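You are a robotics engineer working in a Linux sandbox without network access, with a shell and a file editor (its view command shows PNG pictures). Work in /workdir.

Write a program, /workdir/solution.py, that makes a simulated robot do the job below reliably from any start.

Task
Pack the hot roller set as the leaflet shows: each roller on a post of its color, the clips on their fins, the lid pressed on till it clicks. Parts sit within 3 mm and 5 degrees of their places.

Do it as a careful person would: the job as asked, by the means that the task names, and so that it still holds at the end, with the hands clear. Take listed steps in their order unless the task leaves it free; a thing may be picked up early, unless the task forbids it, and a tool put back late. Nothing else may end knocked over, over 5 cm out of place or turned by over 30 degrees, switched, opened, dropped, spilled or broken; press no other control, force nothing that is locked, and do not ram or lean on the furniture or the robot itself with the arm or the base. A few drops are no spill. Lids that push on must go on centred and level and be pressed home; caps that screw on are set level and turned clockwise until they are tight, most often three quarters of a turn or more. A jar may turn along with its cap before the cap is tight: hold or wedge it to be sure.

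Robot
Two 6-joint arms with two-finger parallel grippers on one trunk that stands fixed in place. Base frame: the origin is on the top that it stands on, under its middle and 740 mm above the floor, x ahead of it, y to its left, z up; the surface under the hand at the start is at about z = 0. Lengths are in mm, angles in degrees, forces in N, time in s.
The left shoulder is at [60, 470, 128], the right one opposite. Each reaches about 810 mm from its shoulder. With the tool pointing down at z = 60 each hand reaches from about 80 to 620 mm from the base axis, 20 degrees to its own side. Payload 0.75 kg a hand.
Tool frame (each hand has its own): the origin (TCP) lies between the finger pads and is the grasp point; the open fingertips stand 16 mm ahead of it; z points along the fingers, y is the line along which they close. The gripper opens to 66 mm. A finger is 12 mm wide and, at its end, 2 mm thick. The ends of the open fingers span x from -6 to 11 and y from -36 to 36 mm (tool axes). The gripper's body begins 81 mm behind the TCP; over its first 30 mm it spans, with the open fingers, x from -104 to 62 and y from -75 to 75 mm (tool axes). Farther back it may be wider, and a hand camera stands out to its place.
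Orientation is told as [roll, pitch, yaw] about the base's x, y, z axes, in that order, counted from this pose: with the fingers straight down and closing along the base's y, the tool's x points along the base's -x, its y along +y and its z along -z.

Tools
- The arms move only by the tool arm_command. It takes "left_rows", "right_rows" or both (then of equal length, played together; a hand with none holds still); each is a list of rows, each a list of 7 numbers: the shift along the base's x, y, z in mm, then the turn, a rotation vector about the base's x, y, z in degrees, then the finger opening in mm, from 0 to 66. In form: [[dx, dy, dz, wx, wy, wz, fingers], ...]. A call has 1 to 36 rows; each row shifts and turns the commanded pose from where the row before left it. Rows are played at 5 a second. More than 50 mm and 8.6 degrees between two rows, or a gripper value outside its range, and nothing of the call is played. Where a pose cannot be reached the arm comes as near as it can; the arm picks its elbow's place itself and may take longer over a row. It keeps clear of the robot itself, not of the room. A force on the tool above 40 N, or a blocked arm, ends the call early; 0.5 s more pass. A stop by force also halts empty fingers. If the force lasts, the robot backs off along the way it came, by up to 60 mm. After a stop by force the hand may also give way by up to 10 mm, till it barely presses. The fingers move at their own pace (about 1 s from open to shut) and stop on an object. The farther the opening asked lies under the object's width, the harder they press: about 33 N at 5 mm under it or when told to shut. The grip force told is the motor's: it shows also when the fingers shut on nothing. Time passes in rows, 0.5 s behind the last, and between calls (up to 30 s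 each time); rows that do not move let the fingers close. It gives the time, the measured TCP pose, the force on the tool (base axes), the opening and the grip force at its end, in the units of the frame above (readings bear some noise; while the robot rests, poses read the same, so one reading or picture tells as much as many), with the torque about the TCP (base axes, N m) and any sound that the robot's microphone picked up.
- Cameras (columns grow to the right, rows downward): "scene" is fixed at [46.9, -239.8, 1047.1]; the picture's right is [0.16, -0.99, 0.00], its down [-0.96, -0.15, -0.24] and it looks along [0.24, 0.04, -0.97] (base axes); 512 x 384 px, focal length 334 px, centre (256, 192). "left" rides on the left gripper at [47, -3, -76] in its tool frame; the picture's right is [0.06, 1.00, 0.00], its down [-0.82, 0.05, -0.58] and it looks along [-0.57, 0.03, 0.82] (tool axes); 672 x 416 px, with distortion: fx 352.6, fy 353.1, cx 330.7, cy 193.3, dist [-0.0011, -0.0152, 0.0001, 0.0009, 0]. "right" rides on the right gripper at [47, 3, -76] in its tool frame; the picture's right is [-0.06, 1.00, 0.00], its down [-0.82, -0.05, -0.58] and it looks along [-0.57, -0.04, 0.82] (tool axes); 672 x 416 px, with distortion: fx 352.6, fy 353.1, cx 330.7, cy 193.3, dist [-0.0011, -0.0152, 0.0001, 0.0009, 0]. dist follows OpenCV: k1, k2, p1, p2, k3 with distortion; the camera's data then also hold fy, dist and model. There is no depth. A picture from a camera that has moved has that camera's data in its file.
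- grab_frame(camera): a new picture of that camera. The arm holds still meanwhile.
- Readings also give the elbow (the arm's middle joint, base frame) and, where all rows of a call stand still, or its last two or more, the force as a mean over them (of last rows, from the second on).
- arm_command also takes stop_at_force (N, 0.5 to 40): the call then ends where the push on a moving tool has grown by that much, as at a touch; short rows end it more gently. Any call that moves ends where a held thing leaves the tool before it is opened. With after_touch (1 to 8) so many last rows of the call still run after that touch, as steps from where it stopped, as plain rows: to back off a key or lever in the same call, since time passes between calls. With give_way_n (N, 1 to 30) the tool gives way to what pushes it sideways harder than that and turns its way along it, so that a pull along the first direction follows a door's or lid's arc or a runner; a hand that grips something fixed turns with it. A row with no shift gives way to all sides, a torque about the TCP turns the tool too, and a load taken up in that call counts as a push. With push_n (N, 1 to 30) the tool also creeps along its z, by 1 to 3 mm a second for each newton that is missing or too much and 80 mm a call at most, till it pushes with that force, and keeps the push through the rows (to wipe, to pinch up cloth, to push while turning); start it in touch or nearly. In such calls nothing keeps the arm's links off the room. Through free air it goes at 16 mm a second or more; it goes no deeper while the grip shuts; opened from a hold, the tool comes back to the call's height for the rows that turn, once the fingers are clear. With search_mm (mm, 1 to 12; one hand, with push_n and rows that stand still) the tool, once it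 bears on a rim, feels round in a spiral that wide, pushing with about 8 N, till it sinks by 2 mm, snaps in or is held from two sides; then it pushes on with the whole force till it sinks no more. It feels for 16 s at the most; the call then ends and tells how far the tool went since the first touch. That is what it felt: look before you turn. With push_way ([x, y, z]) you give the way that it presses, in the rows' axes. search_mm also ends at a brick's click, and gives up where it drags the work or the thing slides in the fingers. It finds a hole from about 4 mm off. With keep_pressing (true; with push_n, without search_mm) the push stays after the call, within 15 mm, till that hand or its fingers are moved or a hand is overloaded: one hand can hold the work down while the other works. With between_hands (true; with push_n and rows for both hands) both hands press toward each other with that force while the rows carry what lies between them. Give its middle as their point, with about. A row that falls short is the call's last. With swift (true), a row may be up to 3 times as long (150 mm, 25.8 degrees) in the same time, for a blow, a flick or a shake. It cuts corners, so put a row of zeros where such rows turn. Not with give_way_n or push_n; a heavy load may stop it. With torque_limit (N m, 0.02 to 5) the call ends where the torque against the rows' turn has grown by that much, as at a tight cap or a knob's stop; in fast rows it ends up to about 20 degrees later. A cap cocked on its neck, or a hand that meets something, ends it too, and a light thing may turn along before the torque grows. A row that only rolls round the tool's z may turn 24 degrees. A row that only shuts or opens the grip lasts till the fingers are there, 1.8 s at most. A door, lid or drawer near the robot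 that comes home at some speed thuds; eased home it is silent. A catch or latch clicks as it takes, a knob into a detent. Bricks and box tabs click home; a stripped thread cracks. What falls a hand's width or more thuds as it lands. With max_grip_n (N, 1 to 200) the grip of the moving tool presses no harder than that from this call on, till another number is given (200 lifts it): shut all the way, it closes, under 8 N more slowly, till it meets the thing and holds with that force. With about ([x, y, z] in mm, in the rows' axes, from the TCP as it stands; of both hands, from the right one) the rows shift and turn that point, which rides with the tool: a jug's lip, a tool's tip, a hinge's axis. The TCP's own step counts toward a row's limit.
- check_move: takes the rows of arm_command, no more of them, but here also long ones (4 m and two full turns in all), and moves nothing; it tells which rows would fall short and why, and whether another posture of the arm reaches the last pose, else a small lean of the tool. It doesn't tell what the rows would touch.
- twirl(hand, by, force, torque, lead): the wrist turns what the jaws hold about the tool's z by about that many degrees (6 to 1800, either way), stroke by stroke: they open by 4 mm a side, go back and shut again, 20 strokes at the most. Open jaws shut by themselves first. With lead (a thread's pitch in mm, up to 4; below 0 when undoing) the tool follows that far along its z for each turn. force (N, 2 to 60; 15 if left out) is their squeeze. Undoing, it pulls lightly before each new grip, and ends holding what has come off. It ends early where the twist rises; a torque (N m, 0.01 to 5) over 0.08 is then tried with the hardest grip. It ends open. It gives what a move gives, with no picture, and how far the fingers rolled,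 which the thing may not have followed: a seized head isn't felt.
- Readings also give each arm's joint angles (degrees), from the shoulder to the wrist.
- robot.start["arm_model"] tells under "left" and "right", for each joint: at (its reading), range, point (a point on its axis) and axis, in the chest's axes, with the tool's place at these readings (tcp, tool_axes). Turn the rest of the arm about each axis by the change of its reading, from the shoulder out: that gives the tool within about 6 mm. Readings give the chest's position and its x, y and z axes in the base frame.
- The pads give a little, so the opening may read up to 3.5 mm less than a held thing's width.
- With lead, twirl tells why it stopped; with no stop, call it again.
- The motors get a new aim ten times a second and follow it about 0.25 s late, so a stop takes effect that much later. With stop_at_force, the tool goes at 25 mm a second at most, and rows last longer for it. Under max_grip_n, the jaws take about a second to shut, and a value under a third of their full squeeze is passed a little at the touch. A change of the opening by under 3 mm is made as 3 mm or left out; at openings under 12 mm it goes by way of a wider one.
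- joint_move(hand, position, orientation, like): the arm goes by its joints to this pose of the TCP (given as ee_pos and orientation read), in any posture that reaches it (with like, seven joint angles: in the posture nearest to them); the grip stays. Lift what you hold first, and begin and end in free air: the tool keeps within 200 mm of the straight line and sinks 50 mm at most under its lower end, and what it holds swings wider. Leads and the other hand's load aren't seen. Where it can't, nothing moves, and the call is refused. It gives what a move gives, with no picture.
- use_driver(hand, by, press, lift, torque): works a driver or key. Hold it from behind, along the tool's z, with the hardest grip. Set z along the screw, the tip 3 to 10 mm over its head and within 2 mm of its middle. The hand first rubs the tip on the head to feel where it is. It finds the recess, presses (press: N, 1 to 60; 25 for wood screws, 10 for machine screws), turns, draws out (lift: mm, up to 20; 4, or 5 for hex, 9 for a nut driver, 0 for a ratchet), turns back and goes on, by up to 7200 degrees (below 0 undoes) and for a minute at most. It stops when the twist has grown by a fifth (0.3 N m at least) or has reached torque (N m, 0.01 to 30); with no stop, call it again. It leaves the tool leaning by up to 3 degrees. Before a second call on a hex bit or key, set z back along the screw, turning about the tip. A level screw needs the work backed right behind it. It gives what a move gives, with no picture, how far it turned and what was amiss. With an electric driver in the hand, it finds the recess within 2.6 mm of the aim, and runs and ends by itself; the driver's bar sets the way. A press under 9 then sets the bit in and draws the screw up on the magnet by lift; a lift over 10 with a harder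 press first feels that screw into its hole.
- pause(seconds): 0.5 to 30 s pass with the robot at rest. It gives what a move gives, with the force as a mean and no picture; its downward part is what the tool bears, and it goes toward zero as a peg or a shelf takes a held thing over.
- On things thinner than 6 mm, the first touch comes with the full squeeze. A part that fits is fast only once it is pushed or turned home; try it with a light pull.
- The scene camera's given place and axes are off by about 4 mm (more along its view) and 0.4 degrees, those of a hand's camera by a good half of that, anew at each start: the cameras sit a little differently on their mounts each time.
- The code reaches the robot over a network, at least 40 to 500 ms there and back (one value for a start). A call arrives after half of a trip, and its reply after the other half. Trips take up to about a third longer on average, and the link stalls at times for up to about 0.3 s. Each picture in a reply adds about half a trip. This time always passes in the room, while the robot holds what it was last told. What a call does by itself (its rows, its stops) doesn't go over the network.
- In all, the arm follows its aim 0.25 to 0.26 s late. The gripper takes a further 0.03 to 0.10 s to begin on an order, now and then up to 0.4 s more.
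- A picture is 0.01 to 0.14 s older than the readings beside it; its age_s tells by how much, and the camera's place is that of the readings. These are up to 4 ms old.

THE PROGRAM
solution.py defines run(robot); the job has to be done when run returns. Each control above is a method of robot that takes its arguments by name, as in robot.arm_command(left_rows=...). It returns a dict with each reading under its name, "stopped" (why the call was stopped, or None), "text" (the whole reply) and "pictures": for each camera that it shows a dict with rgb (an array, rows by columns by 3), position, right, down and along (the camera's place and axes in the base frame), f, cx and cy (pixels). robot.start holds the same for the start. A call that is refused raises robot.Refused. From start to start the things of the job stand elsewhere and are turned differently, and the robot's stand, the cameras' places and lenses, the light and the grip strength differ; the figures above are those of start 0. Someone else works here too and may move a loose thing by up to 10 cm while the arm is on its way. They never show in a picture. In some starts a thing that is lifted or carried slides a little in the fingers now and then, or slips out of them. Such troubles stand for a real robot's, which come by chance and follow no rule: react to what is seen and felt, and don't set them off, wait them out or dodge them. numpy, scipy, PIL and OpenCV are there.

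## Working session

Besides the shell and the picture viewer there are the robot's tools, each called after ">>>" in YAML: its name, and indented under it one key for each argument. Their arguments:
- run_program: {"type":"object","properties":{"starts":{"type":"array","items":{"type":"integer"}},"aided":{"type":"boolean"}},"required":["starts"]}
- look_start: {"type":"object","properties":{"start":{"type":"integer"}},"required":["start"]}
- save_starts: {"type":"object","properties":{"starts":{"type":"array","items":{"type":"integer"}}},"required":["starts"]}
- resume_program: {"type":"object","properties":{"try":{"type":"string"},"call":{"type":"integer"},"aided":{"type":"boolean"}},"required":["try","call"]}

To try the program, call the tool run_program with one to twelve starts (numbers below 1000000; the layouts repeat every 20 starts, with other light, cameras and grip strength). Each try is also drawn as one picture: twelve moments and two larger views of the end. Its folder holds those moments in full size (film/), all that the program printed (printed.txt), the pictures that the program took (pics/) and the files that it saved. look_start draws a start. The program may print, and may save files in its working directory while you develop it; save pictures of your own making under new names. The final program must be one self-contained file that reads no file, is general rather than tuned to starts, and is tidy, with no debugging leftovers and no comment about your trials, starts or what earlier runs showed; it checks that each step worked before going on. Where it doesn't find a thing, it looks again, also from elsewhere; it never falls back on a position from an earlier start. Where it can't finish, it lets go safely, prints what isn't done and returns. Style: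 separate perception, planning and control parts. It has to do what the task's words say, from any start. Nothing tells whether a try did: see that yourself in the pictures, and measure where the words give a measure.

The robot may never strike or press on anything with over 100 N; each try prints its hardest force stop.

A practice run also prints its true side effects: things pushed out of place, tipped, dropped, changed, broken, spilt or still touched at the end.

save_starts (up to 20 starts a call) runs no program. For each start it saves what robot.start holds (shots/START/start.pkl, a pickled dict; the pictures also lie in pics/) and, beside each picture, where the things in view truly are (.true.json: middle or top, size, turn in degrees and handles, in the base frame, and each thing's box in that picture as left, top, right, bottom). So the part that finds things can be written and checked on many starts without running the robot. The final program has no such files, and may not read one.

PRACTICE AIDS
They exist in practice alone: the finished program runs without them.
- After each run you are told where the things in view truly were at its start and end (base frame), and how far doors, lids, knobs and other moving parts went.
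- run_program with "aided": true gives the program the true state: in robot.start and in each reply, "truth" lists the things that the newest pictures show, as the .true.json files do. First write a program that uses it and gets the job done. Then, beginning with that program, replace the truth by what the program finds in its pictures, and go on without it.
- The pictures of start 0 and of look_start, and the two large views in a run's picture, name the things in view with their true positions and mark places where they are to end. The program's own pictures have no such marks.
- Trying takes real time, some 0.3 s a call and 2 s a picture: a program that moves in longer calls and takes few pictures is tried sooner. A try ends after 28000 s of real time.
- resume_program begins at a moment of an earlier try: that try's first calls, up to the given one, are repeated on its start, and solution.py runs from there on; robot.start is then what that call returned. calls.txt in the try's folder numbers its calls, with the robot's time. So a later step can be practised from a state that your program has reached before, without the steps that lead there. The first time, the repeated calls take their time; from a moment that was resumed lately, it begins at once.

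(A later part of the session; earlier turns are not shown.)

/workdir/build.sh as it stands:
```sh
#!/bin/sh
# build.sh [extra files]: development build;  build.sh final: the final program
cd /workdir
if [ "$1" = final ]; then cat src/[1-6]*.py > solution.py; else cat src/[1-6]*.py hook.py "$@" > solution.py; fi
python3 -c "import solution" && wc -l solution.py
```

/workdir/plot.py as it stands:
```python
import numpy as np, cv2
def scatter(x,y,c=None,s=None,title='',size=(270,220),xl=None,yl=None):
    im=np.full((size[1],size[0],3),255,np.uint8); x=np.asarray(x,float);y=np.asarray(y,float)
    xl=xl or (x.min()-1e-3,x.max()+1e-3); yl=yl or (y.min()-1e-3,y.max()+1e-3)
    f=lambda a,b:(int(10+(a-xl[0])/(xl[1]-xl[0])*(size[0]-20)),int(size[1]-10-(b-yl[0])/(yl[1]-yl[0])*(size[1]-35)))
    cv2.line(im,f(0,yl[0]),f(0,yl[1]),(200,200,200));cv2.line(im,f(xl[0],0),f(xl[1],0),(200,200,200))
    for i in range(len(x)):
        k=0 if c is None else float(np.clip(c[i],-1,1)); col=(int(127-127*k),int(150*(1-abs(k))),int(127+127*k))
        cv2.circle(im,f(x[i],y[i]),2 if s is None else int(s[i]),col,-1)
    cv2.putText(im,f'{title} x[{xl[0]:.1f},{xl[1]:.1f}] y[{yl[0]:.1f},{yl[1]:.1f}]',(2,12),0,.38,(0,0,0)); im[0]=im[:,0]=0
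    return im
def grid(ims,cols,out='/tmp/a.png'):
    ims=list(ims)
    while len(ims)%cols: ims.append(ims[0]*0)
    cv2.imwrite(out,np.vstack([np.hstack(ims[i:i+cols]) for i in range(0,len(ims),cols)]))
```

```bash
cd /workdir && cat src/35_scene.py; sed -n 282,367p src/30_perception.py; grep -n "def look\b" -A32 src/50_control.py src/60_job.py; grep -n "balance" src/5*.py src/6*.py
```

```text
def nearest(thing, others, most):
    """That one of the others which lies nearest to the thing, if it is within so many mm."""
    other = min(others, key=lambda other: length(other.middle - thing.middle), default=None)
    return other if other and length(other.middle - thing.middle) < most else None


class Scene:
    """What is known of the things on the bench."""

    def __init__(self, shoulders, case):
        self.case, self.bench = Thing(CASE, case), Thing(BENCH, pose(place=[*case[:2, 3], 0]))
        self.trunk = Thing(trunk_shape(shoulders), pose())
        self.loose, self.filled = [], []
        self.hints = {shape: [] for shape in [*PARTS, LID]}         # where a thing's colour showed, but no such thing
        self.mishaps = []                                           # the tool poses at which a step went wrong

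    def seated(self, slot):
        return Thing(slot.shape, self.case.pose @ pose(place=slot.place))

    def packed(self, but=None):
        """The case and what is in it."""
        return [self.case] + [self.seated(slot) for slot in self.filled if slot is not but]

    def things(self, but=None):
        return [thing for thing in self.packed() + self.loose if thing is not but]

    def loose_of(self, shape):
        return [thing for thing in self.loose if thing.shape is shape]

    def skyline(self):
        return max(thing.highest for thing in self.things())

    def from_case(self, place):
        """How far beside the case's deck the place is; negative over it."""
        return CASE.solids[1].distances(apply(inverse(self.case.pose), [place]) * [1, 1, 0] - UP)[0]

    def over_case(self, place):
        return self.from_case(place) < 0

    def at_case(self, thing):
        """Whether the thing is near enough to the case to lean on it."""
        return self.from_case(thing.middle) < thing.shape.radius

    def ground(self, place):
        """The height of what lies under this place."""
        if self.over_case(place):
            return self.case.pose[2, 3]
        return BOARD_TOP * (abs(place - self.bench.pose[:3, 3])[:2] < np.array(BOARD_SIZE) / 2).all()

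    def in_bounds(self, place):
        x, y, _ = place - self.bench.pose[:3, 3]
        return -380 < x < (185 if abs(y) < 280 else 240) and -560 < y < 410

    def spots(self, xs, ys):
        places = [self.bench.pose[:3, 3] + [x, y, 0] for x in xs for y in ys]
        return [place + self.ground(place) * UP for place in places]

    def shared_spots(self):
        """Places in front of the case that both hands reach."""
        return self.spots((-130, -195), np.arange(-100, 101, 25) - self.bench.pose[1, 3])

    def spare_spots(self):
        return self.spots((-110, -50, 10, 70), range(-330, -150, 40))

    def spots_for(self, shape):
        """All the places where such a thing may be set down."""
        return self.spots((-50, 0, 40), (265, 285, -285)) if shape is LID else self.shared_spots() + self.spare_spots()

    def update(self, views):
        """Note the loose parts that the views show, and forget those that are gone."""
        for shape in PARTS:
            old = [thing for thing in self.loose_of(shape) if len(views) > 2 or not thing.studied
                   or agreement(views, thing, self.things(but=thing)).share < 0.55]
            self.loose = [thing for thing in self.loose if thing not in old]
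            new, unexplained = find_parts(views, shape, self.things(), self.ground, self.in_bounds)
            self.loose = [thing for thing in self.loose if not nearest(thing, new, 18)] + new
            for thing in new if shape is not CLIP else []:
                self.orient(thing, views, nearest(thing, old, 25))
            votes = [evidence(view, shape.colour, self.things()) for view in views]
            for thing in old:
                score, voters, whole = support(views, votes, thing)
                if not nearest(thing, new, 25) and not (voters > 0.4 * whole and score < -0.4 * voters):
                    self.loose.append(thing)
            unexplained = [place for place in unexplained
                           if all(length(place - lid.middle) > LID.radius for lid in self.loose_of(LID))]
            self.hints[shape] = unexplained + [place for place in self.hints[shape]
                                               if not any(view.shows(view.project(place), 50) for view in views)]

    def orient(self, roller, views, before=None):
        """Tell a roller's cap from its foot by the views; where they are unclear, by what was thought before."""
        likely = before.pose[:3, 2] if before else 2 * UP
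        if cap_evidence(views, roller, self.things(but=roller)) + 0.06 * likely @ roller.pose[:3, 2] < 0:
            roller.pose = roller.pose @ pose(about_x(180), ROLLER_HEIGHT * UP)

    def update_lid(self, views):
        """Note where the lid stands, or forget it if the views do not show it. Three also show one that leans."""
        old, levels = self.loose_of(LID), [Thing(LID, level) for level in search_lid(views[0], self.in_bounds)]
        self.loose = [thing for thing in self.loose if thing not in old]
        found = []
        for lid in old + levels:
            spread = (2, 2, 2, 3, 3, 3) if lid.studied else (0.3, 0.3, 6, 10, 10, 0.5)
            found.append(best_outlined(views, [lid], self.packed(), spread, (14, 10, 8, 6, 4, 3, 2)))
        for handle in search_handle(views, self.case.middle, self.packed())[:2] if len(views) > 2 else []:
            found.append(explain_lid(views, handle, self.packed()))
        found = [(fit.edges * fit.share, lid) for lid, fit in found if fit.share > 0.6 and fit.edges > 130]
        self.loose += [max(found, key=lambda each: each[0])[1]] if found else []

    def refine(self, thing, views):
        """Put a loose thing's pose right by these views. If they do not bear it out, forget it and say so."""
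        if settle(views, thing, self.things(but=thing)) < 0.55:
            self.loose.remove(thing)
            self.hints[thing.shape].insert(0, thing.middle)
            return False
        if thing.shape in ROLLERS.values():
            self.orient(thing, views, thing)
        return True

    def confirm(self, thing, view):
        """Whether a close view has the loose thing still in its place; its pose is put right by it."""
        fit = fit_outlines([view], [thing], self.things(but=thing), (0.3, 0.3, 2, 1.5, 1.5, 0.7),
                           reaches=(12, 8, 6, 4, 3, 2))
        thing.pose = fit.motion @ thing.pose
        return fit.share > 0.45 or fit.expected < 25

    def fit_case(self, view, guess, spread):
        motion = guess @ inverse(self.case.pose)
        moved = [Thing(thing.shape, motion @ thing.pose) for thing in self.packed(but=LID_SLOT)]
        return fit_outlines([view], moved, [], spread, reaches=(12, 8, 6, 4, 3, 2, 2))

    def locate_case(self, view):
        """Whether the view shows the case; the scene follows a case that has been moved."""
        def guesses():
            yield self.case.pose
            yield align_colours(view, self.packed(but=LID_SLOT)) @ self.case.pose
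            yield search_case(view)[0]

        for guess in guesses():
            if guess is not None:
                guess = levelled(guess, BOARD_TOP + DECK_HEIGHT)
                fit = self.fit_case(view, guess, (0.1, 0.1, 1.5, 4, 4, 0.7))
                if fit.share > 0.55 and fit.edges > 130:
                    self.case.pose = fit.motion @ guess
                    return True
        return False

    def confirm_case(self, view):
        """Whether a close view has the case still in its place; its pose is put right by it."""
        fit = self.fit_case(view, self.case.pose, (0.05, 0.05, 0.3, 2, 2, 0.7))
        if fit.share > 0.45 and fit.edges > 40:
            self.case.pose = fit.motion @ self.case.pose
        return fit.share > 0.45 or fit.expected < 90

    def verdict(self, slot, view):
        """1 if the view shows the slot's thing home in its place, -1 if it shows otherwise, 0 if it cannot tell."""
        seat = self.seated(slot)
        home, high = (fit_outlines([view], [Thing(slot.shape, raised(seat.pose, height))], self.packed(but=slot),
                                   (0.5, 0.5, 1, 0.7, 0.7, 1.5), reaches=(5, 4, 3, 2, 2)) for height in (0, 4.5))
        shift, rise = (apply(fit.motion, seat.middle) - seat.middle for fit in (home, high))
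        if home.expected < 22:
            return 0
        if length(shift * [1, 1, 1.5]) > 2.5 or home.share < 0.5 or (rise[2] > -2 and high.share > home.share + 0.05):
            return -1
        return int(home.share > (0.8 if slot.shape is CLIP else 0.65))
    for colour in HUES:
        painted = paint(view, things, colour)
        if painted.any():
            seen = np.where(view.hidden, 0.3, view.colours[colour]).astype(np.float32)
            score += cv2.matchTemplate(np.pad(seen, reach, constant_values=0.3), painted.astype(np.float32),
                                       cv2.TM_CCORR)
    shift = np.array(cv2.minMaxLoc(cv2.GaussianBlur(score, (0, 0), 2))[3]) - reach
    pixel = np.clip(view.project(things[0].middle), 0, view.size)
    rotation = turn_onto(*view.rays([pixel, pixel + shift]))
    return pose(rotation, view.place - rotation @ view.place)


def paint(view, things, look=None):
    """The pixels that show the things, or only those of their solids that have this look."""
    canvas = np.zeros(view.hidden.shape, np.uint8)
    for thing in sorted(things, key=lambda thing: (thing.shape is not CASE, -length(thing.middle - view.place))):
        level = apply(inverse(thing.pose), view.place)[2]
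        for solid in sorted(thing.shape.solids, key=lambda solid: -abs(solid.points[:, 2] - level).min()):
            corners = apply(thing.pose, solid.points)
            if view.ahead(corners).max() > 15:
                hull = cv2.convexHull(np.round(view.project(corners) * 8).astype(np.int32))
                cv2.fillConvexPoly(canvas, hull, int(look in (None, solid.look)), shift=3)
    return canvas > 0


def grown(mask, by):
    return cv2.dilate(mask.astype(np.uint8), np.ones((2 * by + 1, 2 * by + 1), np.uint8)) > 0


def evidence(view, colour, known):
    """For each pixel: up to 1 where it has the colour, -1 where it has none, 0 where it cannot tell."""
    votes = np.interp(view.tints[colour], (0.35, 0.55, 1), (-1, 0.1, 1)).astype(np.float32)
    votes[(votes < -0.3) & np.any([view.glare, *view.colours.values()], axis=0)] = -0.3
    in_front = [thing for thing in known if thing.shape is not CASE]
    votes[view.hidden | grown(paint(view, known, colour), 4) | (paint(view, in_front, "white") & (votes < 0.8))] = 0
    return votes


def support(views, votes, thing):
    """The votes for the thing, the pixels that could vote, and about how many it covers in all."""
    total = np.zeros(3)
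    for view, own in zip(views, votes):
        painted, corners = paint(view, [thing], thing.shape.colour), thing.corners
        if painted.any():
            pixels = view.project(corners).astype(np.float32)
            inside = max(paint(view, [thing]).sum(), 1) / cv2.contourArea(cv2.convexHull(pixels))
            total += own[painted].sum(), np.count_nonzero(own[painted]), painted.sum() / min(inside / 0.8, 1)
    return total


def lay_on_blob(view, votes, thing, reach):
    """The thing moved along the ground, by up to reach pixels, to where it gets most votes."""
    painted = paint(view, [thing], thing.shape.colour).astype(np.uint8)
    left, top, width, height = cv2.boundingRect(painted)
    if not width:
        return thing
    around = np.pad(votes, reach)[top:top + height + 2 * reach, left:left + width + 2 * reach]
    score = cv2.matchTemplate(around, painted[top:top + height, left:left + width].astype(np.float32), cv2.TM_CCORR)
    shift = np.array(cv2.minMaxLoc(cv2.GaussianBlur(score, (0, 0), 1))[3]) - reach
    place = view.at_height([view.project(thing.middle) + shift], thing.middle[2])[0]
    return Thing(thing.shape, shifted(thing.pose, place - thing.middle))


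def rest_on_blob(views, votes, k, pixel, shape, rest, period, ground):
    """Of the poses in this rest, the one that best covers a blob of the k-th view."""
    view, things = views[k], []
    for yaw in range(0, period, 15):
        thing, floor = resting(shape, about_z(yaw) @ rest, np.zeros(3)), BOARD_TOP
        for _ in range(2):
            floor = ground(view.at_height([pixel], floor + thing.middle[2])[0])
        place = view.at_height([pixel], floor + thing.middle[2])[0]
        thing = Thing(shape, shifted(thing.pose, place - thing.middle))
        reach = int(0.7 * shape.radius * view.matrix[0, 0] / length(place - view.place))
        things.append(lay_on_blob(view, votes[k], lay_on_blob(view, votes[k], thing, reach), reach // 3))
    return max(things, key=lambda thing: support(views, votes, thing)[0])


def under_cap(view, pixel, shape, ground):
    """The upright roller whose cap shows at this pixel; from straight above, little else of it does."""
    floor = ground(view.at_height([pixel], BOARD_TOP + ROLLER_HEIGHT)[0])
    return Thing(shape, pose(place=view.at_height([pixel], floor + ROLLER_HEIGHT)[0] - ROLLER_HEIGHT * UP))


def settle(views, thing, others):
    """Fit a loose thing's pose to its outlines. Gives the share of them that the views show."""
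    tilt = 8 if thing.shape is CLIP else 5 if 45 < thing.tilt < 135 or thing.studied else 0.3
src/50_control.py:80:    def look(self):
src/50_control.py-81-        reply = self.robot.grab_frame(camera=self.side)
src/50_control.py-82-        self.listen(reply)
src/50_control.py-83-        view = View(reply["pictures"][self.side], self.balance)
src/50_control.py-84-        self.read = view.camera @ inverse(self.mount)
src/50_control.py-85-        view.camera = self.calibration.camera(self.kinematics.joints(self.read), self.mount)
src/50_control.py-86-        hidden = paint(view, [self.fingers])
src/50_control.py-87-        if self.load:
src/50_control.py-88-            hidden |= paint(view, [self.carried], "dark" if self.load.shape is LID else None)
src/50_control.py-89-        view.hidden = grown(hidden, 6)
src/50_control.py-90-        return view
src/50_control.py-91-
src/50_control.py-92-    def send(self, rows, **options):
src/50_control.py-93-        """Play the rows. Gives why they were stopped, or None."""
src/50_control.py-94-        for start in range(0, len(rows), 36):
src/50_control.py-95-            reply = self.robot.arm_command(**{f"{self.side}_rows": rows[start:start + 36]}, **options)
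src/50_control.py-96-            self.note(reply)
src/50_control.py-97-            if self.load and (not self.holding or "left the tool" in str(reply["stopped"])):
src/50_control.py-98-                raise Setback(f"the {self.load.shape.name} slipped out of the hand")
src/50_control.py-99-            if reply["stopped"]:
src/50_control.py-100-                return reply["stopped"]
src/50_control.py-101-        return None
src/50_control.py-102-
src/50_control.py-103-    def follow(self, goals, shift, spin, opening=None, **options):
src/50_control.py-104-        """Go through these poses, leading each joint by its sag and slack. Gives why it was stopped, or None."""
src/50_control.py-105-        self.opening = self.opening if opening is None else min(opening, FULL_OPENING)
src/50_control.py-106-        path = pace([self.read, *map(self.calibration.read_pose, goals)], shift, spin)
src/50_control.py-107-        joints, commands = self.kinematics.joints(np.array([self.read, *path])), []
src/50_control.py-108-        steps = np.diff(joints, axis=0, prepend=joints[:1])
src/50_control.py-109-        for now, step in zip(joints, steps):
src/50_control.py-110-            sag, slack = softness(now)
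src/50_control.py-111-            self.lead = np.clip(self.lead + 12 * step, -slack, slack)
src/50_control.py-112-            commands.append(self.kinematics.forward(now - sag + self.lead))
src/50_control.py:43:        self.calibration, self.balance = Calibration(self.kinematics), np.ones(3)
src/50_control.py:83:        view = View(reply["pictures"][self.side], self.balance)
src/60_job.py:84:                    arm.balance = arm.balance * white_balance(view, case)
```

```bash
cd /workdir && sed -n 1,315p src/60_job.py; sed -n 60,120p hook.py; cat dev.py | head -80
```

```text
# ==================================================================================================
# The job
# ==================================================================================================

CALIBRATION_LOOKS = ((-40, 15, 290), (0, 0, 230), (35, 25, 260), (0, 30, 370), (0, 35, 230), (25, 5, 220))
NEAR_PLACES = ((-150, -60), (20, -200), (20, -340), (-150, -250))
FAR_PLACES = ((-60, -470), (100, -450), (120, -150), (0, 0), (-280, -200), (-280, -40), (-280, 120), (-150, 250),
              (100, 130), (0, 400))
LID_PLACES = ((0, 260), (-100, 260), (0, 380), (0, 130), (0, 0), (-140, 100), (0, -200))
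AROUND_CASE = ((0, 120), (-90, 70), (0, 0), (70, 80), (0, -110))
STUDY_LOOKS = ((0, -20), (-60, 10), (60, 10))
NUDGES = ((0, 0), (0, 0), (-2, 0), (2, 0), (0, 2), (0, -2))


def likely_case(y):
    return pose(place=[360, y, BOARD_TOP + DECK_HEIGHT])


class Job:
    def __init__(self, robot):
        self.left, self.right = self.arms = Arm(robot, "left"), Arm(robot, "right")
        self.shoulders = [arm.kinematics.shoulder for arm in self.arms]
        self.scene, self.active = Scene(self.shoulders, likely_case(0)), None
        self.blockages = []           # the places in the case where something may lie in the way
        self.troubles = []            # the places where a thing could not be taken

    # ---- Looking ---------------------------------------------------------------------------------

    def other(self, arm):
        return self.left if arm is self.right else self.right

    def nearer_arm(self, point):
        return self.left if point[1] > 40 else self.right

    def obstacles(self, but=None):
        return Obstacles(self.scene, but)

    def travel(self, arm, goal, opening=None):
        arm.travel(goal, max(TRAVEL_HEIGHT, self.scene.skyline() + 20), opening)

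    def park(self, arm):
        self.travel(arm, pose(arm.tool[:3, :3], arm.rest[:3, 3]) if arm.load else arm.rest)

    def use(self, arm):
        """Give the bench to this arm."""
        if arm is not self.active:
            self.park(self.other(arm))
            self.active = arm

    def look_from(self, arm, tool):
        if tool is None:
            raise Setback(f"the {arm.side} hand cannot look there")
        self.use(arm)
        self.travel(arm, tool, FULL_OPENING)
        return arm.look()

    def look_at(self, arm, point, distance, swing=0, lean=10):
        return self.look_from(arm, plan_view(arm, point, distance, self.obstacles(), swing, lean))

    def look_over(self, x, y, distance):
        """Look down at this place, given from the middle of the board, with the hand of its side."""
        point = self.scene.bench.pose[:3, 3] + [x, y, 35]
        return self.look_at(self.nearer_arm(point), point, distance, 0, 0)

    def find_case(self):
        for arm, y in ((self.left, 60), (self.right, -60), (self.left, 220), (self.right, -220)):
            self.scene = Scene(self.shoulders, likely_case(y))
            case, share = search_case(self.look_at(arm, self.scene.case.middle, 380))
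            if share > 0.25:
                self.scene = Scene(self.shoulders, case)
                return
        raise Setback("the case is nowhere to be seen")

    def calibrate(self):
        """Look at the case from several postures of each arm, to learn how their readings are off."""
        sightings = []
        for arm, way in ((self.left, -1), (self.right, 1)):
            for swing, lean, distance in CALIBRATION_LOOKS:
                view = self.look_at(arm, self.scene.case.middle + 20 * UP, distance, way * swing, lean)
                case, fit = sight_case(view, self.scene.case.pose)
                if fit.share > 0.6 and fit.edges > 250:
                    arm.balance = arm.balance * white_balance(view, case)
                    sightings.append(sighting(arm.calibration, arm.kinematics.joints(arm.read), arm.mount,
                                              view, case.pose, fit))
            if sum(seen.calibration is arm.calibration for seen in sightings) < 4:
                raise Setback(f"the {arm.side} camera does not show the case well")
        case, misfits = calibrate(sightings, self.scene.case.pose)
        self.scene = Scene(self.shoulders, case)
        if (misfits > 4).sum() > 1:
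            raise Setback("the views of the case do not agree")

    def refind_case(self, arm):
        """Look for a case that has been moved."""
        for distance, swing in ((330, 0), (400, 25), (400, -25)):
            if self.scene.locate_case(self.look_at(arm, self.scene.case.middle, distance, swing)):
                return
        raise Setback("the case is nowhere to be seen")

    def study(self, shape, place):
        """Look at the place from three sides."""
        arm = self.nearer_arm(place)
        self.update(shape, [self.look_at(arm, place, 215 + 1.1 * shape.radius, *angle) for angle in STUDY_LOOKS])

    def seek(self, shape):
        """Look at one place after another where such a thing may be; yields after each.

        Where there is a hint of one, that place is studied first; the case is studied last.
        """
        scene, studied = self.scene, []

        def follow_hints(most):
            while scene.hints[shape] and len(studied) < most:
                place = scene.hints[shape].pop(0)
                if all(length(place - other) > 50 for other in studied):
                    studied.append(place)
                    with suppress(Setback):
                        self.study(shape, place)
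                    yield

        for x, y in LID_PLACES if shape is LID else NEAR_PLACES + FAR_PLACES:
            yield from follow_hints(5)
            self.update(shape, [self.look_over(x, y, 370)])
            yield
        scene.hints[shape] += [scene.case.middle + [x, y, 30] for x, y in (AROUND_CASE if shape is LID else [(0, 0)])]
        yield from follow_hints(9)

    def update(self, shape, views):
        (self.scene.update_lid if shape is LID else self.scene.update)(views)

    def survey(self):
        """Get to know the case, the arms' errors, the parts and the lid."""
        for last in (False, False, True):
            try:
                self.find_case()
                self.calibrate()
                break
            except Setback:
                if last:
                    raise
        for x, y in NEAR_PLACES:
            self.scene.update([self.look_over(x, y, 380)])
        any(self.scene.loose_of(LID) for _ in self.seek(LID))

    # ---- Taking ----------------------------------------------------------------------------------

    @contextmanager
    def trying(self, tool):
        """If the step in which the tool goes to this pose fails, shun the pose from then on."""
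        try:
            yield
        except Setback:
            self.scene.mishaps.append(tool)
            raise

    def trouble_with(self, thing):
        return sum(length(thing.middle - place) < 30 for place in self.troubles)

    def choose(self, slot):
        """The next step toward filling the slot.

        A thing that lies loose in the case comes first, and one that has given trouble last.
        """
        scene = self.scene

        def rank(plan):
            return (plan.cost + 10 * self.trouble_with(plan.thing)
                    - 100 * scene.over_case(plan.thing.middle))

        def best():
            plans = (plan_step(thing, slot, scene, self.arms) for thing in scene.loose_of(slot.shape))
            return min(filter(None, plans), key=rank, default=None)

        plan = best()
        if not plan or self.trouble_with(plan.thing):
            doubtful = [plan.thing] if plan else scene.loose_of(slot.shape)
            scene.hints[slot.shape][:0] = [thing.middle for thing in doubtful]
            for _ in self.seek(slot.shape):
                plan = best()
                if plan and self.trouble_with(plan.thing) != 3:
                    break
        if not plan:
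            raise NotFound(f"no {slot.shape.name} is within reach")
        return plan

    def replan(self, plan, slot, views, reach, taker=None):
        """Plan anew by these views of the thing, which may lie so far from where it was thought to be."""
        scene, name = self.scene, slot.shape.name
        self.update(slot.shape, views)
        thing = nearest(plan.thing, scene.loose_of(slot.shape), reach)
        if not thing or not scene.refine(thing, views):
            raise Setback(f"the {name} is no longer where it was")
        plan = plan_step(thing, slot, scene, self.arms, taker)
        if not plan:
            raise Setback(f"the {name} cannot be taken as it lies")
        return plan

    def inspect(self, plan, slot):
        """Look at the thing from afar and from close by, and plan again by what is seen."""
        far = self.look_at(plan.arm, plan.thing.middle, 200 + slot.shape.radius, *plan_angle(plan.arm, plan.thing))
        plan = self.replan(plan, slot, [far], 60)
        close = self.look_from(plan.arm, plan_close_view(plan, self.obstacles()))
        return self.replan(plan, slot, [far, close], 20, plan.arm)

    def pick(self, plan):
        arm, thing = plan.arm, plan.thing
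        tool = thing.pose @ plan.grip
        around = [other.highest for other in self.scene.things() if length(other.middle - thing.middle) < 90]
        clear = max(around) + 12 - lowest_point(tool)
        if length((arm.tool - tool)[:2, 3]) > 130 or length(turn_of(tool @ inverse(arm.tool))) > 25:
            self.travel(arm, lifted(tool))
        opening = self.obstacles(thing).opening(tool, plan.width)
        arm.go(backed(tool, clear + 25), backed(tool, clear + 8), opening=opening, shift=35)
        if not self.scene.confirm(thing, arm.look()):
            raise Setback(f"the {thing.shape.name} is no longer where it was")
        tool = thing.pose @ plan.grip
        arm.go(backed(tool, clear))
        for height in (8, 0, 0, 0):
            if length(arm.miss(tool, PAD) * [1, 1, 0.5]) > 1.7 and arm.feel(backed(tool, height)):
                break
        if length(arm.miss(tool, PAD)) > 7:
            arm.go(backed(arm.tool, clear))
            raise Setback(f"something is in the way of taking the {thing.shape.name}")
        arm.load_width = plan.width
        arm.grip(0)
        if abs(arm.width - plan.width + 2) > 5:
            raise Setback(f"the fingers missed the {thing.shape.name}")
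        arm.load = Thing(thing.shape, centred(inverse(arm.tool) @ thing.pose, plan.grip))
        self.scene.loose.remove(thing)

    def take(self, slot):
        """Take up a thing for the slot. Gives the plan for it."""
        plan = self.choose(slot)
        try:
            plan = self.inspect(plan, slot)
            with self.trying(plan.thing.pose @ plan.grip):
                self.pick(plan)
        except Setback:
            self.troubles.append(plan.thing.middle)
            raise
        return plan

    def measure_load(self, arm):
        """See how the thing sits in the hand. Gives the view."""
        view = arm.look()
        seen, share = fit_held(view, arm.carried, arm.fingers, self.scene.packed())
        arm.load.pose = inverse(arm.tool) @ seen
        if share < 0.3:
            raise Setback(f"the {arm.load.shape.name} does not show well in the hand")
        return view

    # ---- Putting ---------------------------------------------------------------------------------

    def release(self, arm):
        """Open the fingers as far as there is room, and draw them up."""
        arm.load, opening = None, self.obstacles().opening(arm.tool, max(arm.load_width, arm.width))
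        arm.grip(opening)
        arm.go(backed(arm.tool, np.clip(TRAVEL_HEIGHT + 15 - lowest_point(arm.tool), 20, 50)), shift=20)

    def seat(self, arm, slot, goal):
        """Lower the held thing into its slot and press it home; where it catches, try again a little aside."""
        scene, local = self.scene, inverse(self.scene.case.pose) @ plan_aim(arm, goal)

        def tool_at(level, nudge=(0, 0)):
            return arm.putting(scene.case.pose @ shifted(local, [*nudge, level]))

        def height():
            return (inverse(scene.case.pose) @ arm.carried.pose - local)[2, 3]

        def press(nudge):
            for force in slot.forces:
                before = height()
                arm.feel(tool_at(-10 - 1.6 * force, nudge), force, 4)
                if arm.clicked if slot is LID_SLOT else height() < 2.5 or before - height() < 1.5:
                    break
            return arm.clicked if slot is LID_SLOT else height() < 5.5

        top, arm.clicked, halfway = max(TRAVEL_HEIGHT - goal[2, 3], slot.entry + 40), False, 0
        for nudge in NUDGES:
            arm.go(tool_at(top + 8), tool_at(top - 8), shift=35)
            arm.feel(tool_at(slot.entry + 24, nudge))
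            if not scene.confirm_case(self.measure_load(arm)):
                raise Setback("the case is no longer where it was")
            for step in (15, 8, 5, 5):
                aim = tool_at(slot.entry + step, nudge)
                if step > 5 or length(arm.miss(aim, arm.load.pose[:3, 3]) * [1, 1, 0.2]) > 1.2:
                    arm.feel(aim)
            if press(nudge):
                return
            halfway += 9 < height() < slot.entry - 9
            arm.go(raised(arm.tool, slot.entry + 15 - height()))
            if halfway == 2:
                break
        self.blockages += [scene.seated(slot).middle] if slot is not LID_SLOT else []
        raise Setback(f"the {slot.shape.name} does not go home")

    def insert(self, arm, slot, planned):
        """Put the held thing in its slot."""
        scene = self.scene
        self.travel(arm, plan_hover(arm, planned, (scene.seated(slot) if slot.shape is CLIP else scene.case).middle))
        if not scene.locate_case(self.measure_load(arm)):
            self.refind_case(self.other(arm))
            self.use(arm)
        goal = plan_placing(arm, slot_goals(scene.case, slot), self.obstacles())
        with self.trying(arm.putting(planned if goal is None else goal)):
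            if goal is None:
                raise Setback(f"the {slot.shape.name} cannot be put in as it sits in the hand")
            self.travel(arm, lifted(arm.putting(goal), arm.load, TRAVEL_HEIGHT + 8))
            self.seat(arm, slot, goal)
        self.release(arm)
        scene.filled.append(slot)
        if slot is not LID_SLOT:
            self.check([slot], self.right if slot.shape is CLIP else arm)

    inner = getattr(owner, name)

    def outer(me, *a, **k):
        if isinstance(me, Job) and not _job:
            _job.append(me)
        n, out = _rec[0].n, None
        try:
            out = inner(me, *a, **k)
            return out
        except Setback as e:
            out = f"!{e}"
            raise
        finally:
            extra = " | " + " ".join(map(_told, _job[0].scene.loose)) + " h" + str({s.name[:4]: [_told(p) for p in v] for s, v in _job[0].scene.hints.items() if v}) if name in ("update", "survey") and _job[0].scene else ""
            _print(f"{n}-{_rec[0].n} {name}({' '.join(map(_told, a))}) {'' if out is None else _told(out)}{extra}", file=_trace, flush=True)
    setattr(owner, name, outer)


def print(*a):
    _print(*(["#%d" % _rec[0].n] if _rec else []), *a, flush=True)
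    if _trace:
        _print("#%d" % _rec[0].n, *a, file=_trace, flush=True)


def run(robot):
    global _meta, _trace
    _meta, _trace = open("meta.pkl", "wb"), open("trace.txt", "w")
    for name in "survey calibrate choose inspect pick insert seat check set_down find_fallen update refind_case".split():
        _traced(Job, name)
    rec = Recorder(robot)
    _rec.append(rec)
    try:
        DEV(rec) if "DEV" in globals() else _run(rec)
    except Exception:
        print(traceback.format_exc()[-700:])
    finally:
        print("t", rec.t, "cpu", round(time.process_time()))
import glob,pickle,sys
for _f in sorted(glob.glob('/workdir/src/[1-6]*.py')): exec(compile(open(_f).read(),_f,'exec'))
sys.path.insert(0,'/workdir')
from plot import *
np.set_printoptions(precision=2,suppress=True,linewidth=200)
def read_pose_of(r,h): return pose(Rotation.from_euler('xyz',r[h+'_orientation'],degrees=True).as_matrix()@POINTING_DOWN,r[h+'_ee_pos'])
def overlay(view,things,others=(),zoom=1,col=(255,255,0),im=None):
    im=cv2.resize(view.rgb.clip(0,255).astype(np.uint8),None,fx=zoom,fy=zoom,interpolation=cv2.INTER_CUBIC) if im is None else im
    for t in things:
        P,n,so=outline(view,t,3/zoom); uv=view.project(P); k=view.shows(uv,0)
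        if not k.any(): continue
        met,_=trace(view,(uv-.7*n)[k],list(things)+list(others))
        for u in uv[k][met==so[k]]: cv2.circle(im,tuple(np.round((u+.5)*zoom-.5).astype(int)),0,col,-1)
    return im
def old_run(run):
    """calibrated views of an exploration run"""
    log=pickle.load(open(f'/workdir/runs/{run}/log.pkl','rb')); st=log[0][1]
    cal={h:Calibration(Kinematics(st['arm_model'][h],st['chest position'])) for h in('left','right')}
    V=[]
    for tag,h,T,r,g in log[1:]:
        if g is None: continue
        c=list(g['pictures'])[0]; v=View(g['pictures'][c]); v.tag=tag; v.hand=c; v.r=r
        Tt=read_pose_of(r,c); v.q=cal[c].kinematics.joints(Tt); v.mount=inverse(Tt)@v.camera; v.cal=cal[c]
        v.hidden=grown(paint(v,[Thing(fingers_shape(round(r[c+'_width'])),Tt)]),6); V.append(v)
    S=[];case=None
    for v in V:
        if v.tag!='cal': continue
        if case is None: case,sc=search_case(v); print('search',case[:3,3],heading(case[:3,0]),sc)
        c=Thing(CASE,case); c.pose=align_colours(v,[c])@c.pose
        f=fit_outlines([v],[c],[],[4,4,4,20,20,20],reaches=(10,8,6,4,3,2,2)); c.pose=f.motion@c.pose
        S.append(sighting(v.cal,v.q,v.mount,v,c.pose,f)); print(f.edges,round(f.share,2),end=' | ')
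    case,mis=calibrate(S,case); print('\ncase',case[:3,3],heading(case[:3,0]),mis)
    for v in V: v.camera=v.cal.camera(v.q,v.mount)
    return V,Thing(CASE,case),st,cal
import json
def truth_things(n):
    out=[]
    seen=set()
    for f in sorted(glob.glob(f'/workdir/shots/{n%20}/pics/*.true.json')):
        for t in json.load(open(f))['things']:
            k=(t['name'],tuple(t['centre']))
            if k in seen: continue
            seen.add(k); c=np.array(t['centre'],float)
            sh={'large hot roller':ROLLERS['teal'],'medium hot roller':ROLLERS['purple'],'small hot roller':ROLLERS['pink'],'roller clip':CLIP,'roller case lid':LID}.get(t['name'])
            if sh is None: continue
            th=Thing(sh,pose(about_z(t['yaw']+90),c-sh.middle)); th.t=t; out.append(th)
    return out
def crop(view,thing,things,size=260,others=(),draw=True):
    uv=view.project(apply(thing.pose,thing.shape.points)); c=(uv.min(0)+uv.max(0))/2; half=(uv.max(0)-uv.min(0)).max()*.65+4; z=size/2/half
    M=np.array([[z,0,size/2-z*c[0]],[0,z,size/2-z*c[1]]]); im=cv2.warpAffine(view.rgb,M,(size,size),flags=cv2.INTER_CUBIC).clip(0,255); im=(255*(im/255)**.75).astype(np.uint8)
    for t in (things if draw else []):
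        P,n,so=outline(view,t,5/z); u=view.project(P); k=view.shows(u,0)
        if not k.any(): continue
        met,_=trace(view,(u-.7*n)[k],list(things)+list(others))
        for p in u[k][met==so[k]]: cv2.circle(im,tuple(np.round(p*z+M[:,2]).astype(int)),0,(255,255,0),-1)
    return np.ascontiguousarray(im[::-1,::-1,::-1])
def hull_dist(px,corners):
    h=cv2.convexHull(corners.astype(np.float32))[:,0].astype(float); s=np.roll(h,-1,0)-h; L=np.linalg.norm(s,axis=1); k=L>1e-4; n=s[k,::-1]*[1,-1]/L[k,None]
    return ((px[:,None]-h[k])*n).sum(2).max(1)
def fit_shape(views,build,p,free,T0,others=(),reaches=(4,3,3,2,2),cam=.4,prior=3.):
    """fit shape parameters, pose (x y z yaw) and small camera shifts"""
    x=np.zeros(len(free)+4+2*len(views)); p0=dict(p); C0=[v.camera.copy() for v in views]
    def mk(x):
        q=dict(p0); q.update({k:p0[k]+x[i] for i,k in enumerate(free)}); n=len(free)
        for j,v in enumerate(views): v.camera=C0[j]@pose(place=[*x[n+4+2*j:n+6+2*j],0])
        return q,Thing(build(q),pose(about_z(x[n+3])@T0[:3,:3],T0[:3,3]+x[n:n+3]))
    for R in reaches:
        q,t=mk(x); obs=[]
        for v in views:
            P,n,off=find_edges(v,[t],list(others),R); k=~np.isnan(off); P,n,off=P[k],n[k],off[k]; uv=v.project(P)
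            met,_=trace(v,uv-.7*n,[t]); obs.append([(uv+n*off[:,None])[met==s] for s in t.shape.solids])
        def res(x):
            q,t=mk(x); r=[hull_dist(o,v.project(apply(t.pose,s.points))) for v,ob in zip(views,obs) for s,o in zip(t.shape.solids,ob) if len(o)]
            return np.r_[np.concatenate(r),x[:len(free)]/prior,x[len(free)+4:]/cam]
        def jac(x):
            r=res(x); return np.column_stack([(res(x+.05*e)-r)/.05 for e in np.eye(len(x))])
        s=least_squares(res,x,jac,loss='cauchy',f_scale=.6,max_nfev=4); x=s.x
    q,t=mk(x); print({k:round(float(q[k]),1) for k in free},'pose',t.pose[:3,3],round(heading(t.pose[:3,0]),1),'n',len(s.fun),'med',np.median(abs(s.fun)).round(2))
    return q,t
def mkview(d):
```

```bash
cd /workdir && ./build.sh && sed -n 80,140p dev.py
```

```text
2267 solution.py
def mkview(d):
    v=View(dict(rgb=np.zeros((8,8,3),np.uint8),f=1,cx=0,cy=0,right=[1,0,0],down=[0,1,0],along=[0,0,1],position=[0,0,0]))
    v.rgb=d['rgb'].astype(np.float32); v.size=np.array(v.rgb.shape[1::-1]); v.matrix=d['matrix']; v.distortion=d['distortion']; v.camera=d['camera'].copy()
    v.hidden=np.zeros(v.rgb.shape[:2],bool); v.glare=v.rgb.max(2)>235; v.tints=v.measure_tints(); v.colours={n:t>1 for n,t in v.tints.items()}; v.tool=d['tool']; v.width=d['width']; v.k=d['k']; v.side=d['side']; return v
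def shape_named(n): return {s.name:s for s in [*PARTS,CASE,LID]}.get(n)
def load_dump(run):
    V,L,case=pickle.load(open(f'/tmp/d_{run}.pkl','rb')); C={}
    def view(k):
        if k not in C: C[k]=mkview(V[k]); C[k].hidden=V[k]['hidden'].copy(); C[k].where=V[k]['where']
        return C[k]
    for l in L: l['O']=[Thing(shape_named(n),p) for n,p in l['others'] if n!='base']
    return view,L,case,V
def joint_fit(samples,build,p,free,reaches=(4,3,2),prior=1.,sig=None):
    """samples: (views, pose, others, spread6); shared shape parameters, a pose step for each"""
    n=len(free); x=np.zeros(n); Y=np.zeros((len(samples),6))
    def shape(x): return build({**p,**{k:p[k]+x[i] for i,k in enumerate(free)}})
    def placed(sh,s,y): return Thing(sh,nudged(s[1],y,apply(s[1],sh.middle)))
    for R in reaches:
        sh=shape(x); OB=[]
        for s,y in zip(samples,Y):
            t=placed(sh,s,y); ob=[]
            for v in s[0]:
                P,nn,off=find_edges(v,[t],list(s[2]),R); k=~np.isnan(off); P,nn,off=P[k],nn[k],off[k]; uv=v.project(P)
                met=trace(v,uv-.7*nn,[t])[0] if k.any() else np.zeros(0,object); ob.append([(uv+nn*off[:,None])[met==so] for so in sh.solids])
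            OB.append(ob)
        def res(sh,i,y):
            t=placed(sh,samples[i],y); return np.concatenate([np.zeros(0)]+[hull_dist(o,v.project(apply(t.pose,so.points))) for v,ob in zip(samples[i][0],OB[i]) for so,o in zip(sh.solids,ob) if len(o)])
        for it in range(2):
            sh=shape(x); shs=[shape(x+.05*e) for e in np.eye(n)]; H=np.eye(n)/prior**2; g=-x/prior**2; back=[]; E=[]
            for i,s in enumerate(samples):
                r=res(sh,i,Y[i]); A=np.column_stack([(res(z,i,Y[i])-r)/.05 for z in shs]); B=np.column_stack([(res(sh,i,Y[i]+.05*e)-r)/.05 for e in np.eye(6)])
                w=.1/(1+(r/.7)**2); Pm=np.diag(1/np.array(s[3],float)**2); D=np.linalg.inv(B.T@(B*w[:,None])+Pm); C=A.T@(B*w[:,None]); gb=-B.T@(w*r)-Pm@Y[i]
                H=H+A.T@(A*w[:,None])-C@D@C.T; g=g-A.T@(w*r)-C@D@gb; back.append((D,C,gb)); E.append(abs(r))
            dx=np.linalg.solve(H,g); x=x+dx
            for i,(D,C,gb) in enumerate(back): Y[i]+=D@(gb-C.T@dx)
    q={**p,**{k:round(float(p[k]+x[i]),2) for i,k in enumerate(free)}}; print(q,'sd',np.sqrt(np.diag(np.linalg.inv(H))),'med',np.median(np.concatenate(E)).round(2),len(samples))
    return q,[placed(shape(x),s,y) for s,y in zip(samples,Y)],Y

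def load_log(run):
    f=open(f'/workdir/runs/{run}/log.pkl','rb'); first=pickle.load(f); log=[]
    if isinstance(first,tuple): return first
    while True:
        try: log.append(pickle.load(f))
        except Exception: return first,log
def raw_views(run):
    """views of a dumped try, made anew from its raw pictures with the present white balance"""
    V,L,case=pickle.load(open(f'/tmp/d_{run}.pkl','rb')); st,log=load_log(run); B={'left':np.ones(3),'right':np.ones(3)}; C={}
    def view(k,cache=True):
        if k in C: return C[k]
        n,a,r=log[k-1]; p=dict(r['pictures'][a['camera']]); p['rgb']=cv2.imdecode(p['rgb'],1); v=View(p,B[a['camera']]); v.camera=V[k]['camera'].copy(); v.hidden=V[k]['hidden']; v.where=V[k]['where']; v.k=k; v.tool=V[k]['tool']; v.width=V[k]['width']; v.side=a['camera']
        if cache: C[k]=v
        return v
    for l in L:
        if l['name']=='case' and l['where'].endswith('calibrate') and l['share']>.6:
            s=V[l['k']]['side']; B[s]=B[s]*white_balance(view(l['k'],False),Thing(CASE,l['after']))
    SN,cal=pickle.load(open(f'/tmp/s_{run}.pkl','rb'))
    def scene(k):
        s=[s for s in SN if s['k']<=k] or SN[:1]; s=s[-1]; sc=Scene([np.array([60,470,128.]),np.array([60,-470,128.])],s['bench']+np.diag([0,0,0,0])); sc.case.pose=s['case'].copy()
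        sc.loose=[Thing(shape_named(n),p.copy()) for n,p in s['loose']]; sc.filled=[x for x in SLOTS+[LID_SLOT] if x.name in s['filled']]; return sc
    return view,scene,V,L
```

>>> run_program:
  starts: [312,348,359,268]
  aided: false

```text
start 312: the program ran to its end; ended at 760 s after 454 calls; force stops 0; side effects: none; picture: runs/036_start312/film.png
truly, at the start (base frame, mm): large hot roller middle [469.0, -209.0, 41.0], turned -128.0 degrees; large hot roller middle [344.0, -394.0, 42.0], turned 109.0 degrees; large hot roller middle [448.0, -416.0, 42.0], turned 170.0 degrees; medium hot roller middle [470.0, -314.0, 41.0], turned -82.0 degrees; medium hot roller middle [397.0, -245.0, 41.0], turned -90.0 degrees; medium hot roller middle [517.0, -395.0, 42.0], turned -144.0 degrees; small hot roller middle [394.0, -292.0, 41.0], turned -149.0 degrees; small hot roller middle [311.0, -322.0, 41.0], turned 161.0 degrees; small hot roller middle [331.0, -227.0, 41.0], turned 38.0 degrees; roller clip middle [181.0, -304.0, 24.0], turned 84.0 degrees; roller clip middle [175.0, -240.0, 23.0], turned 84.0 degrees; roller clip middle [267.0, -411.0, 29.0], turned 5.0 degrees; roller case lid middle [398.0, 198.0, 59.0], turned -84.0 degrees; bamboo drain grid middle [450.0, 478.0, 19.0], turned -2.0 degrees; lavender guest soap middle [417.0, 380.0, 19.0], turned -86.0 degrees; lavender guest soap middle [483.0, 380.0, 19.0], turned -93.0 degrees
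truly, at the end (base frame, mm): large hot roller middle [402.0, -10.0, 83.0], turned -93.0 degrees; large hot roller middle [401.0, -52.0, 83.0], turned 161.0 degrees; large hot roller middle [401.0, -94.0, 83.0], turned -136.0 degrees; medium hot roller middle [351.0, -10.0, 83.0], turned -39.0 degrees; medium hot roller middle [351.0, -94.0, 83.0], turned -64.0 degrees; medium hot roller middle [351.0, -52.0, 83.0], turned -100.0 degrees; small hot roller middle [307.0, -10.0, 83.0], turned -137.0 degrees; small hot roller middle [307.0, -52.0, 83.0], turned 171.0 degrees; small hot roller middle [307.0, -94.0, 83.0], turned 87.0 degrees; roller clip middle [356.0, -149.0, 70.0], turned 90.0 degrees; roller clip middle [406.0, -148.0, 70.0], turned 91.0 degrees; roller clip middle [308.0, -149.0, 70.0], turned -90.0 degrees; roller case lid middle [398.0, 198.0, 59.0], turned -85.0 degrees; blue guest towel middle [348.0, -602.0, 22.0], its own corners [[424.0, -700.0, 3.0], [329.0, -637.0, 3.0], [216.0, -639.0, 34.0], [401.0, -454.0, 13.0]], 30% lying open; bamboo drain grid middle [450.0, 478.0, 19.0], turned -2.0 degrees; lavender guest soap middle [417.0, 380.0, 19.0], turned -86.0 degrees
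#329 On a last look, the teal roller does not sit right
#389 On a last look, the teal roller does not sit right
#452 On a last look, the teal roller does not sit right
#454 Not in place: teal roller 1, teal roller 2, lid
#454 t 759.6 cpu 117

start 348: the program ran to its end; ended at 986 s after 504 calls; force stops 0; side effects: none; picture: runs/036_start348/film.png
truly, at the start (base frame, mm): large hot roller middle [493.0, 8.0, 41.0], turned -1.0 degrees; large hot roller middle [368.0, -213.0, 42.0], turned -98.0 degrees; large hot roller middle [367.0, -67.0, 41.0], turned -27.0 degrees; medium hot roller middle [463.0, -109.0, 41.0], turned -90.0 degrees; medium hot roller middle [363.0, -123.0, 41.0], turned 138.0 degrees; medium hot roller middle [308.0, -119.0, 41.0], turned -19.0 degrees; small hot roller middle [479.0, -167.0, 42.0], turned 109.0 degrees; small hot roller middle [487.0, -113.0, 42.0], turned -133.0 degrees; small hot roller middle [433.0, -206.0, 42.0], turned -29.0 degrees; roller clip middle [111.0, -36.0, 19.0], turned 114.0 degrees; roller clip middle [236.0, -36.0, 28.0], turned 45.0 degrees; roller clip middle [252.0, -211.0, 29.0], turned -74.0 degrees; roller case lid middle [323.0, 415.0, 59.0], turned -78.0 degrees; hot roller case middle [358.0, 120.0, 52.0], turned -90.0 degrees; roller board middle [358.0, 120.0, 5.0], turned -90.0 degrees; hot roller leaflet middle [638.0, 65.0, 133.0], turned -88.0 degrees
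truly, at the end (base frame, mm): large hot roller middle [402.0, 191.0, 83.0], turned 11.0 degrees; large hot roller middle [401.0, 149.0, 83.0], turned -90.0 degrees; large hot roller middle [401.0, 107.0, 83.0], turned 41.0 degrees; medium hot roller middle [352.0, 107.0, 83.0], turned -11.0 degrees; medium hot roller middle [352.0, 148.0, 83.0], turned 170.0 degrees; medium hot roller middle [352.0, 191.0, 83.0], turned 11.0 degrees; small hot roller middle [307.0, 191.0, 83.0], turned -175.0 degrees; small hot roller middle [308.0, 106.0, 83.0], turned -117.0 degrees; small hot roller middle [308.0, 149.0, 83.0], turned 59.0 degrees; roller clip middle [407.0, 51.0, 70.0], turned -90.0 degrees; roller clip middle [357.0, 51.0, 70.0], turned 89.0 degrees; roller clip middle [311.0, 51.0, 70.0], turned 90.0 degrees; roller case lid middle [358.0, 120.0, 94.0], turned -90.0 degrees; blue guest towel middle [348.0, -402.0, 22.0], its own corners [[424.0, -500.0, 3.0], [329.0, -437.0, 3.0], [216.0, -439.0, 34.0], [402.0, -254.0, 12.0]], 30% lying open; lavender guest soap middle [417.0, 580.0, 19.0], turned -86.0 degrees; lavender guest soap middle [483.0, 580.0, 19.0], turned -93.0 degrees
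#45 teal roller 1: the teal roller is no longer where it was
#504 The set is packed and shut.
#504 t 986.3 cpu 155

start 359: the program ran to its end; ended at 712 s after 422 calls; force stops 0; side effects: none; picture: runs/036_start359/film.png
truly, at the start (base frame, mm): large hot roller middle [479.0, -107.0, 41.0], turned -61.0 degrees; large hot roller middle [443.0, -179.0, 41.0], turned 5.0 degrees; large hot roller middle [379.0, -218.0, 41.0], turned 172.0 degrees; medium hot roller middle [240.0, -323.0, 41.0], turned 23.0 degrees; medium hot roller middle [378.0, -324.0, 41.0], turned -102.0 degrees; medium hot roller middle [317.0, -156.0, 41.0], turned 134.0 degrees; small hot roller middle [325.0, -280.0, 41.0], turned -26.0 degrees; small hot roller middle [400.0, -172.0, 41.0], turned -5.0 degrees; small hot roller middle [494.0, -184.0, 41.0], turned -69.0 degrees; roller clip middle [249.0, -198.0, 28.0], turned 60.0 degrees; roller clip middle [146.0, -187.0, 19.0], turned -168.0 degrees; roller clip middle [253.0, -273.0, 28.0], turned -84.0 degrees; roller case lid middle [400.0, 256.0, 59.0], turned 92.0 degrees; hot roller case middle [358.0, 20.0, 52.0], turned -90.0 degrees; roller board middle [358.0, 20.0, 5.0], turned -90.0 degrees; hot roller leaflet middle [634.0, -2.0, 133.0], turned -90.0 degrees
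truly, at the end (base frame, mm): large hot roller middle [402.0, 49.0, 83.0], turned -56.0 degrees; large hot roller middle [402.0, 6.0, 83.0], turned 78.0 degrees; large hot roller middle [402.0, 91.0, 83.0], turned -128.0 degrees; medium hot roller middle [352.0, 6.0, 83.0], turned 38.0 degrees; medium hot roller middle [352.0, 48.0, 83.0], turned -75.0 degrees; medium hot roller middle [352.0, 91.0, 83.0], turned -158.0 degrees; small hot roller middle [308.0, 6.0, 83.0], turned 5.0 degrees; small hot roller middle [308.0, 48.0, 83.0], turned 8.0 degrees; small hot roller middle [308.0, 90.0, 83.0], turned -40.0 degrees; roller clip middle [310.0, -48.0, 70.0], turned 90.0 degrees; roller clip middle [357.0, -49.0, 70.0], turned 90.0 degrees; roller clip middle [408.0, -48.0, 70.0], turned -90.0 degrees; roller case lid middle [358.0, 20.0, 94.0], turned 90.0 degrees; blue guest towel middle [348.0, -501.0, 22.0], its own corners [[424.0, -600.0, 3.0], [329.0, -537.0, 3.0], [216.0, -539.0, 35.0], [399.0, -351.0, 12.0]], 31% lying open; bamboo towel tray middle [628.0, -480.0, 14.0], turned -90.0 degrees
#97 teal roller 2: the teal roller cannot be put in as it sits in the hand
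#422 The set is packed and shut.
#422 t 712.2 cpu 93

start 268: the program ran to its end; ended at 1003 s after 487 calls; force stops 0; side effects: none; picture: runs/036_start268/film.png
truly, at the start (base frame, mm): large hot roller middle [493.0, 8.0, 41.0], turned -1.0 degrees; large hot roller middle [368.0, -213.0, 42.0], turned -98.0 degrees; large hot roller middle [367.0, -67.0, 41.0], turned -27.0 degrees; medium hot roller middle [463.0, -109.0, 41.0], turned -90.0 degrees; medium hot roller middle [363.0, -123.0, 41.0], turned 138.0 degrees; medium hot roller middle [308.0, -119.0, 41.0], turned -19.0 degrees; small hot roller middle [479.0, -167.0, 42.0], turned 109.0 degrees; small hot roller middle [487.0, -113.0, 42.0], turned -133.0 degrees; small hot roller middle [433.0, -206.0, 42.0], turned -29.0 degrees; roller clip middle [111.0, -36.0, 19.0], turned 114.0 degrees; roller clip middle [236.0, -36.0, 28.0], turned 45.0 degrees; roller clip middle [252.0, -211.0, 29.0], turned -74.0 degrees; roller case lid middle [323.0, 415.0, 59.0], turned -78.0 degrees; hot roller case middle [358.0, 120.0, 52.0], turned -90.0 degrees; roller board middle [358.0, 120.0, 5.0], turned -90.0 degrees; blue guest towel middle [348.0, -402.0, 22.0], its own corners [[425.0, -499.0, 3.0], [329.0, -436.0, 3.0], [217.0, -439.0, 35.0], [402.0, -255.0, 12.0]], 30% lying open
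truly, at the end (base frame, mm): large hot roller middle [401.0, 191.0, 83.0], turned -6.0 degrees; large hot roller middle [401.0, 149.0, 83.0], turned -86.0 degrees; large hot roller middle [402.0, 107.0, 83.0], turned -54.0 degrees; medium hot roller middle [351.0, 107.0, 83.0], turned -16.0 degrees; medium hot roller middle [351.0, 149.0, 83.0], turned 141.0 degrees; medium hot roller middle [352.0, 190.0, 83.0], turned -4.0 degrees; small hot roller middle [307.0, 149.0, 83.0], turned -159.0 degrees; small hot roller middle [307.0, 106.0, 83.0], turned -119.0 degrees; small hot roller middle [308.0, 190.0, 83.0], turned 47.0 degrees; roller clip middle [407.0, 52.0, 70.0], turned -90.0 degrees; roller clip middle [358.0, 51.0, 70.0], turned 90.0 degrees; roller clip middle [309.0, 52.0, 70.0], turned 90.0 degrees; roller case lid middle [358.0, 121.0, 94.0], turned -89.0 degrees; blue guest towel middle [348.0, -402.0, 22.0], its own corners [[425.0, -499.0, 3.0], [329.0, -436.0, 3.0], [216.0, -439.0, 34.0], [402.0, -254.0, 12.0]], 30% lying open; lavender guest soap middle [417.0, 580.0, 19.0], turned -86.0 degrees; lavender guest soap middle [483.0, 580.0, 19.0], turned -93.0 degrees
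#45 teal roller 1: the teal roller is no longer where it was
#487 The set is packed and shut.
#487 t 1002.5 cpu 131
```

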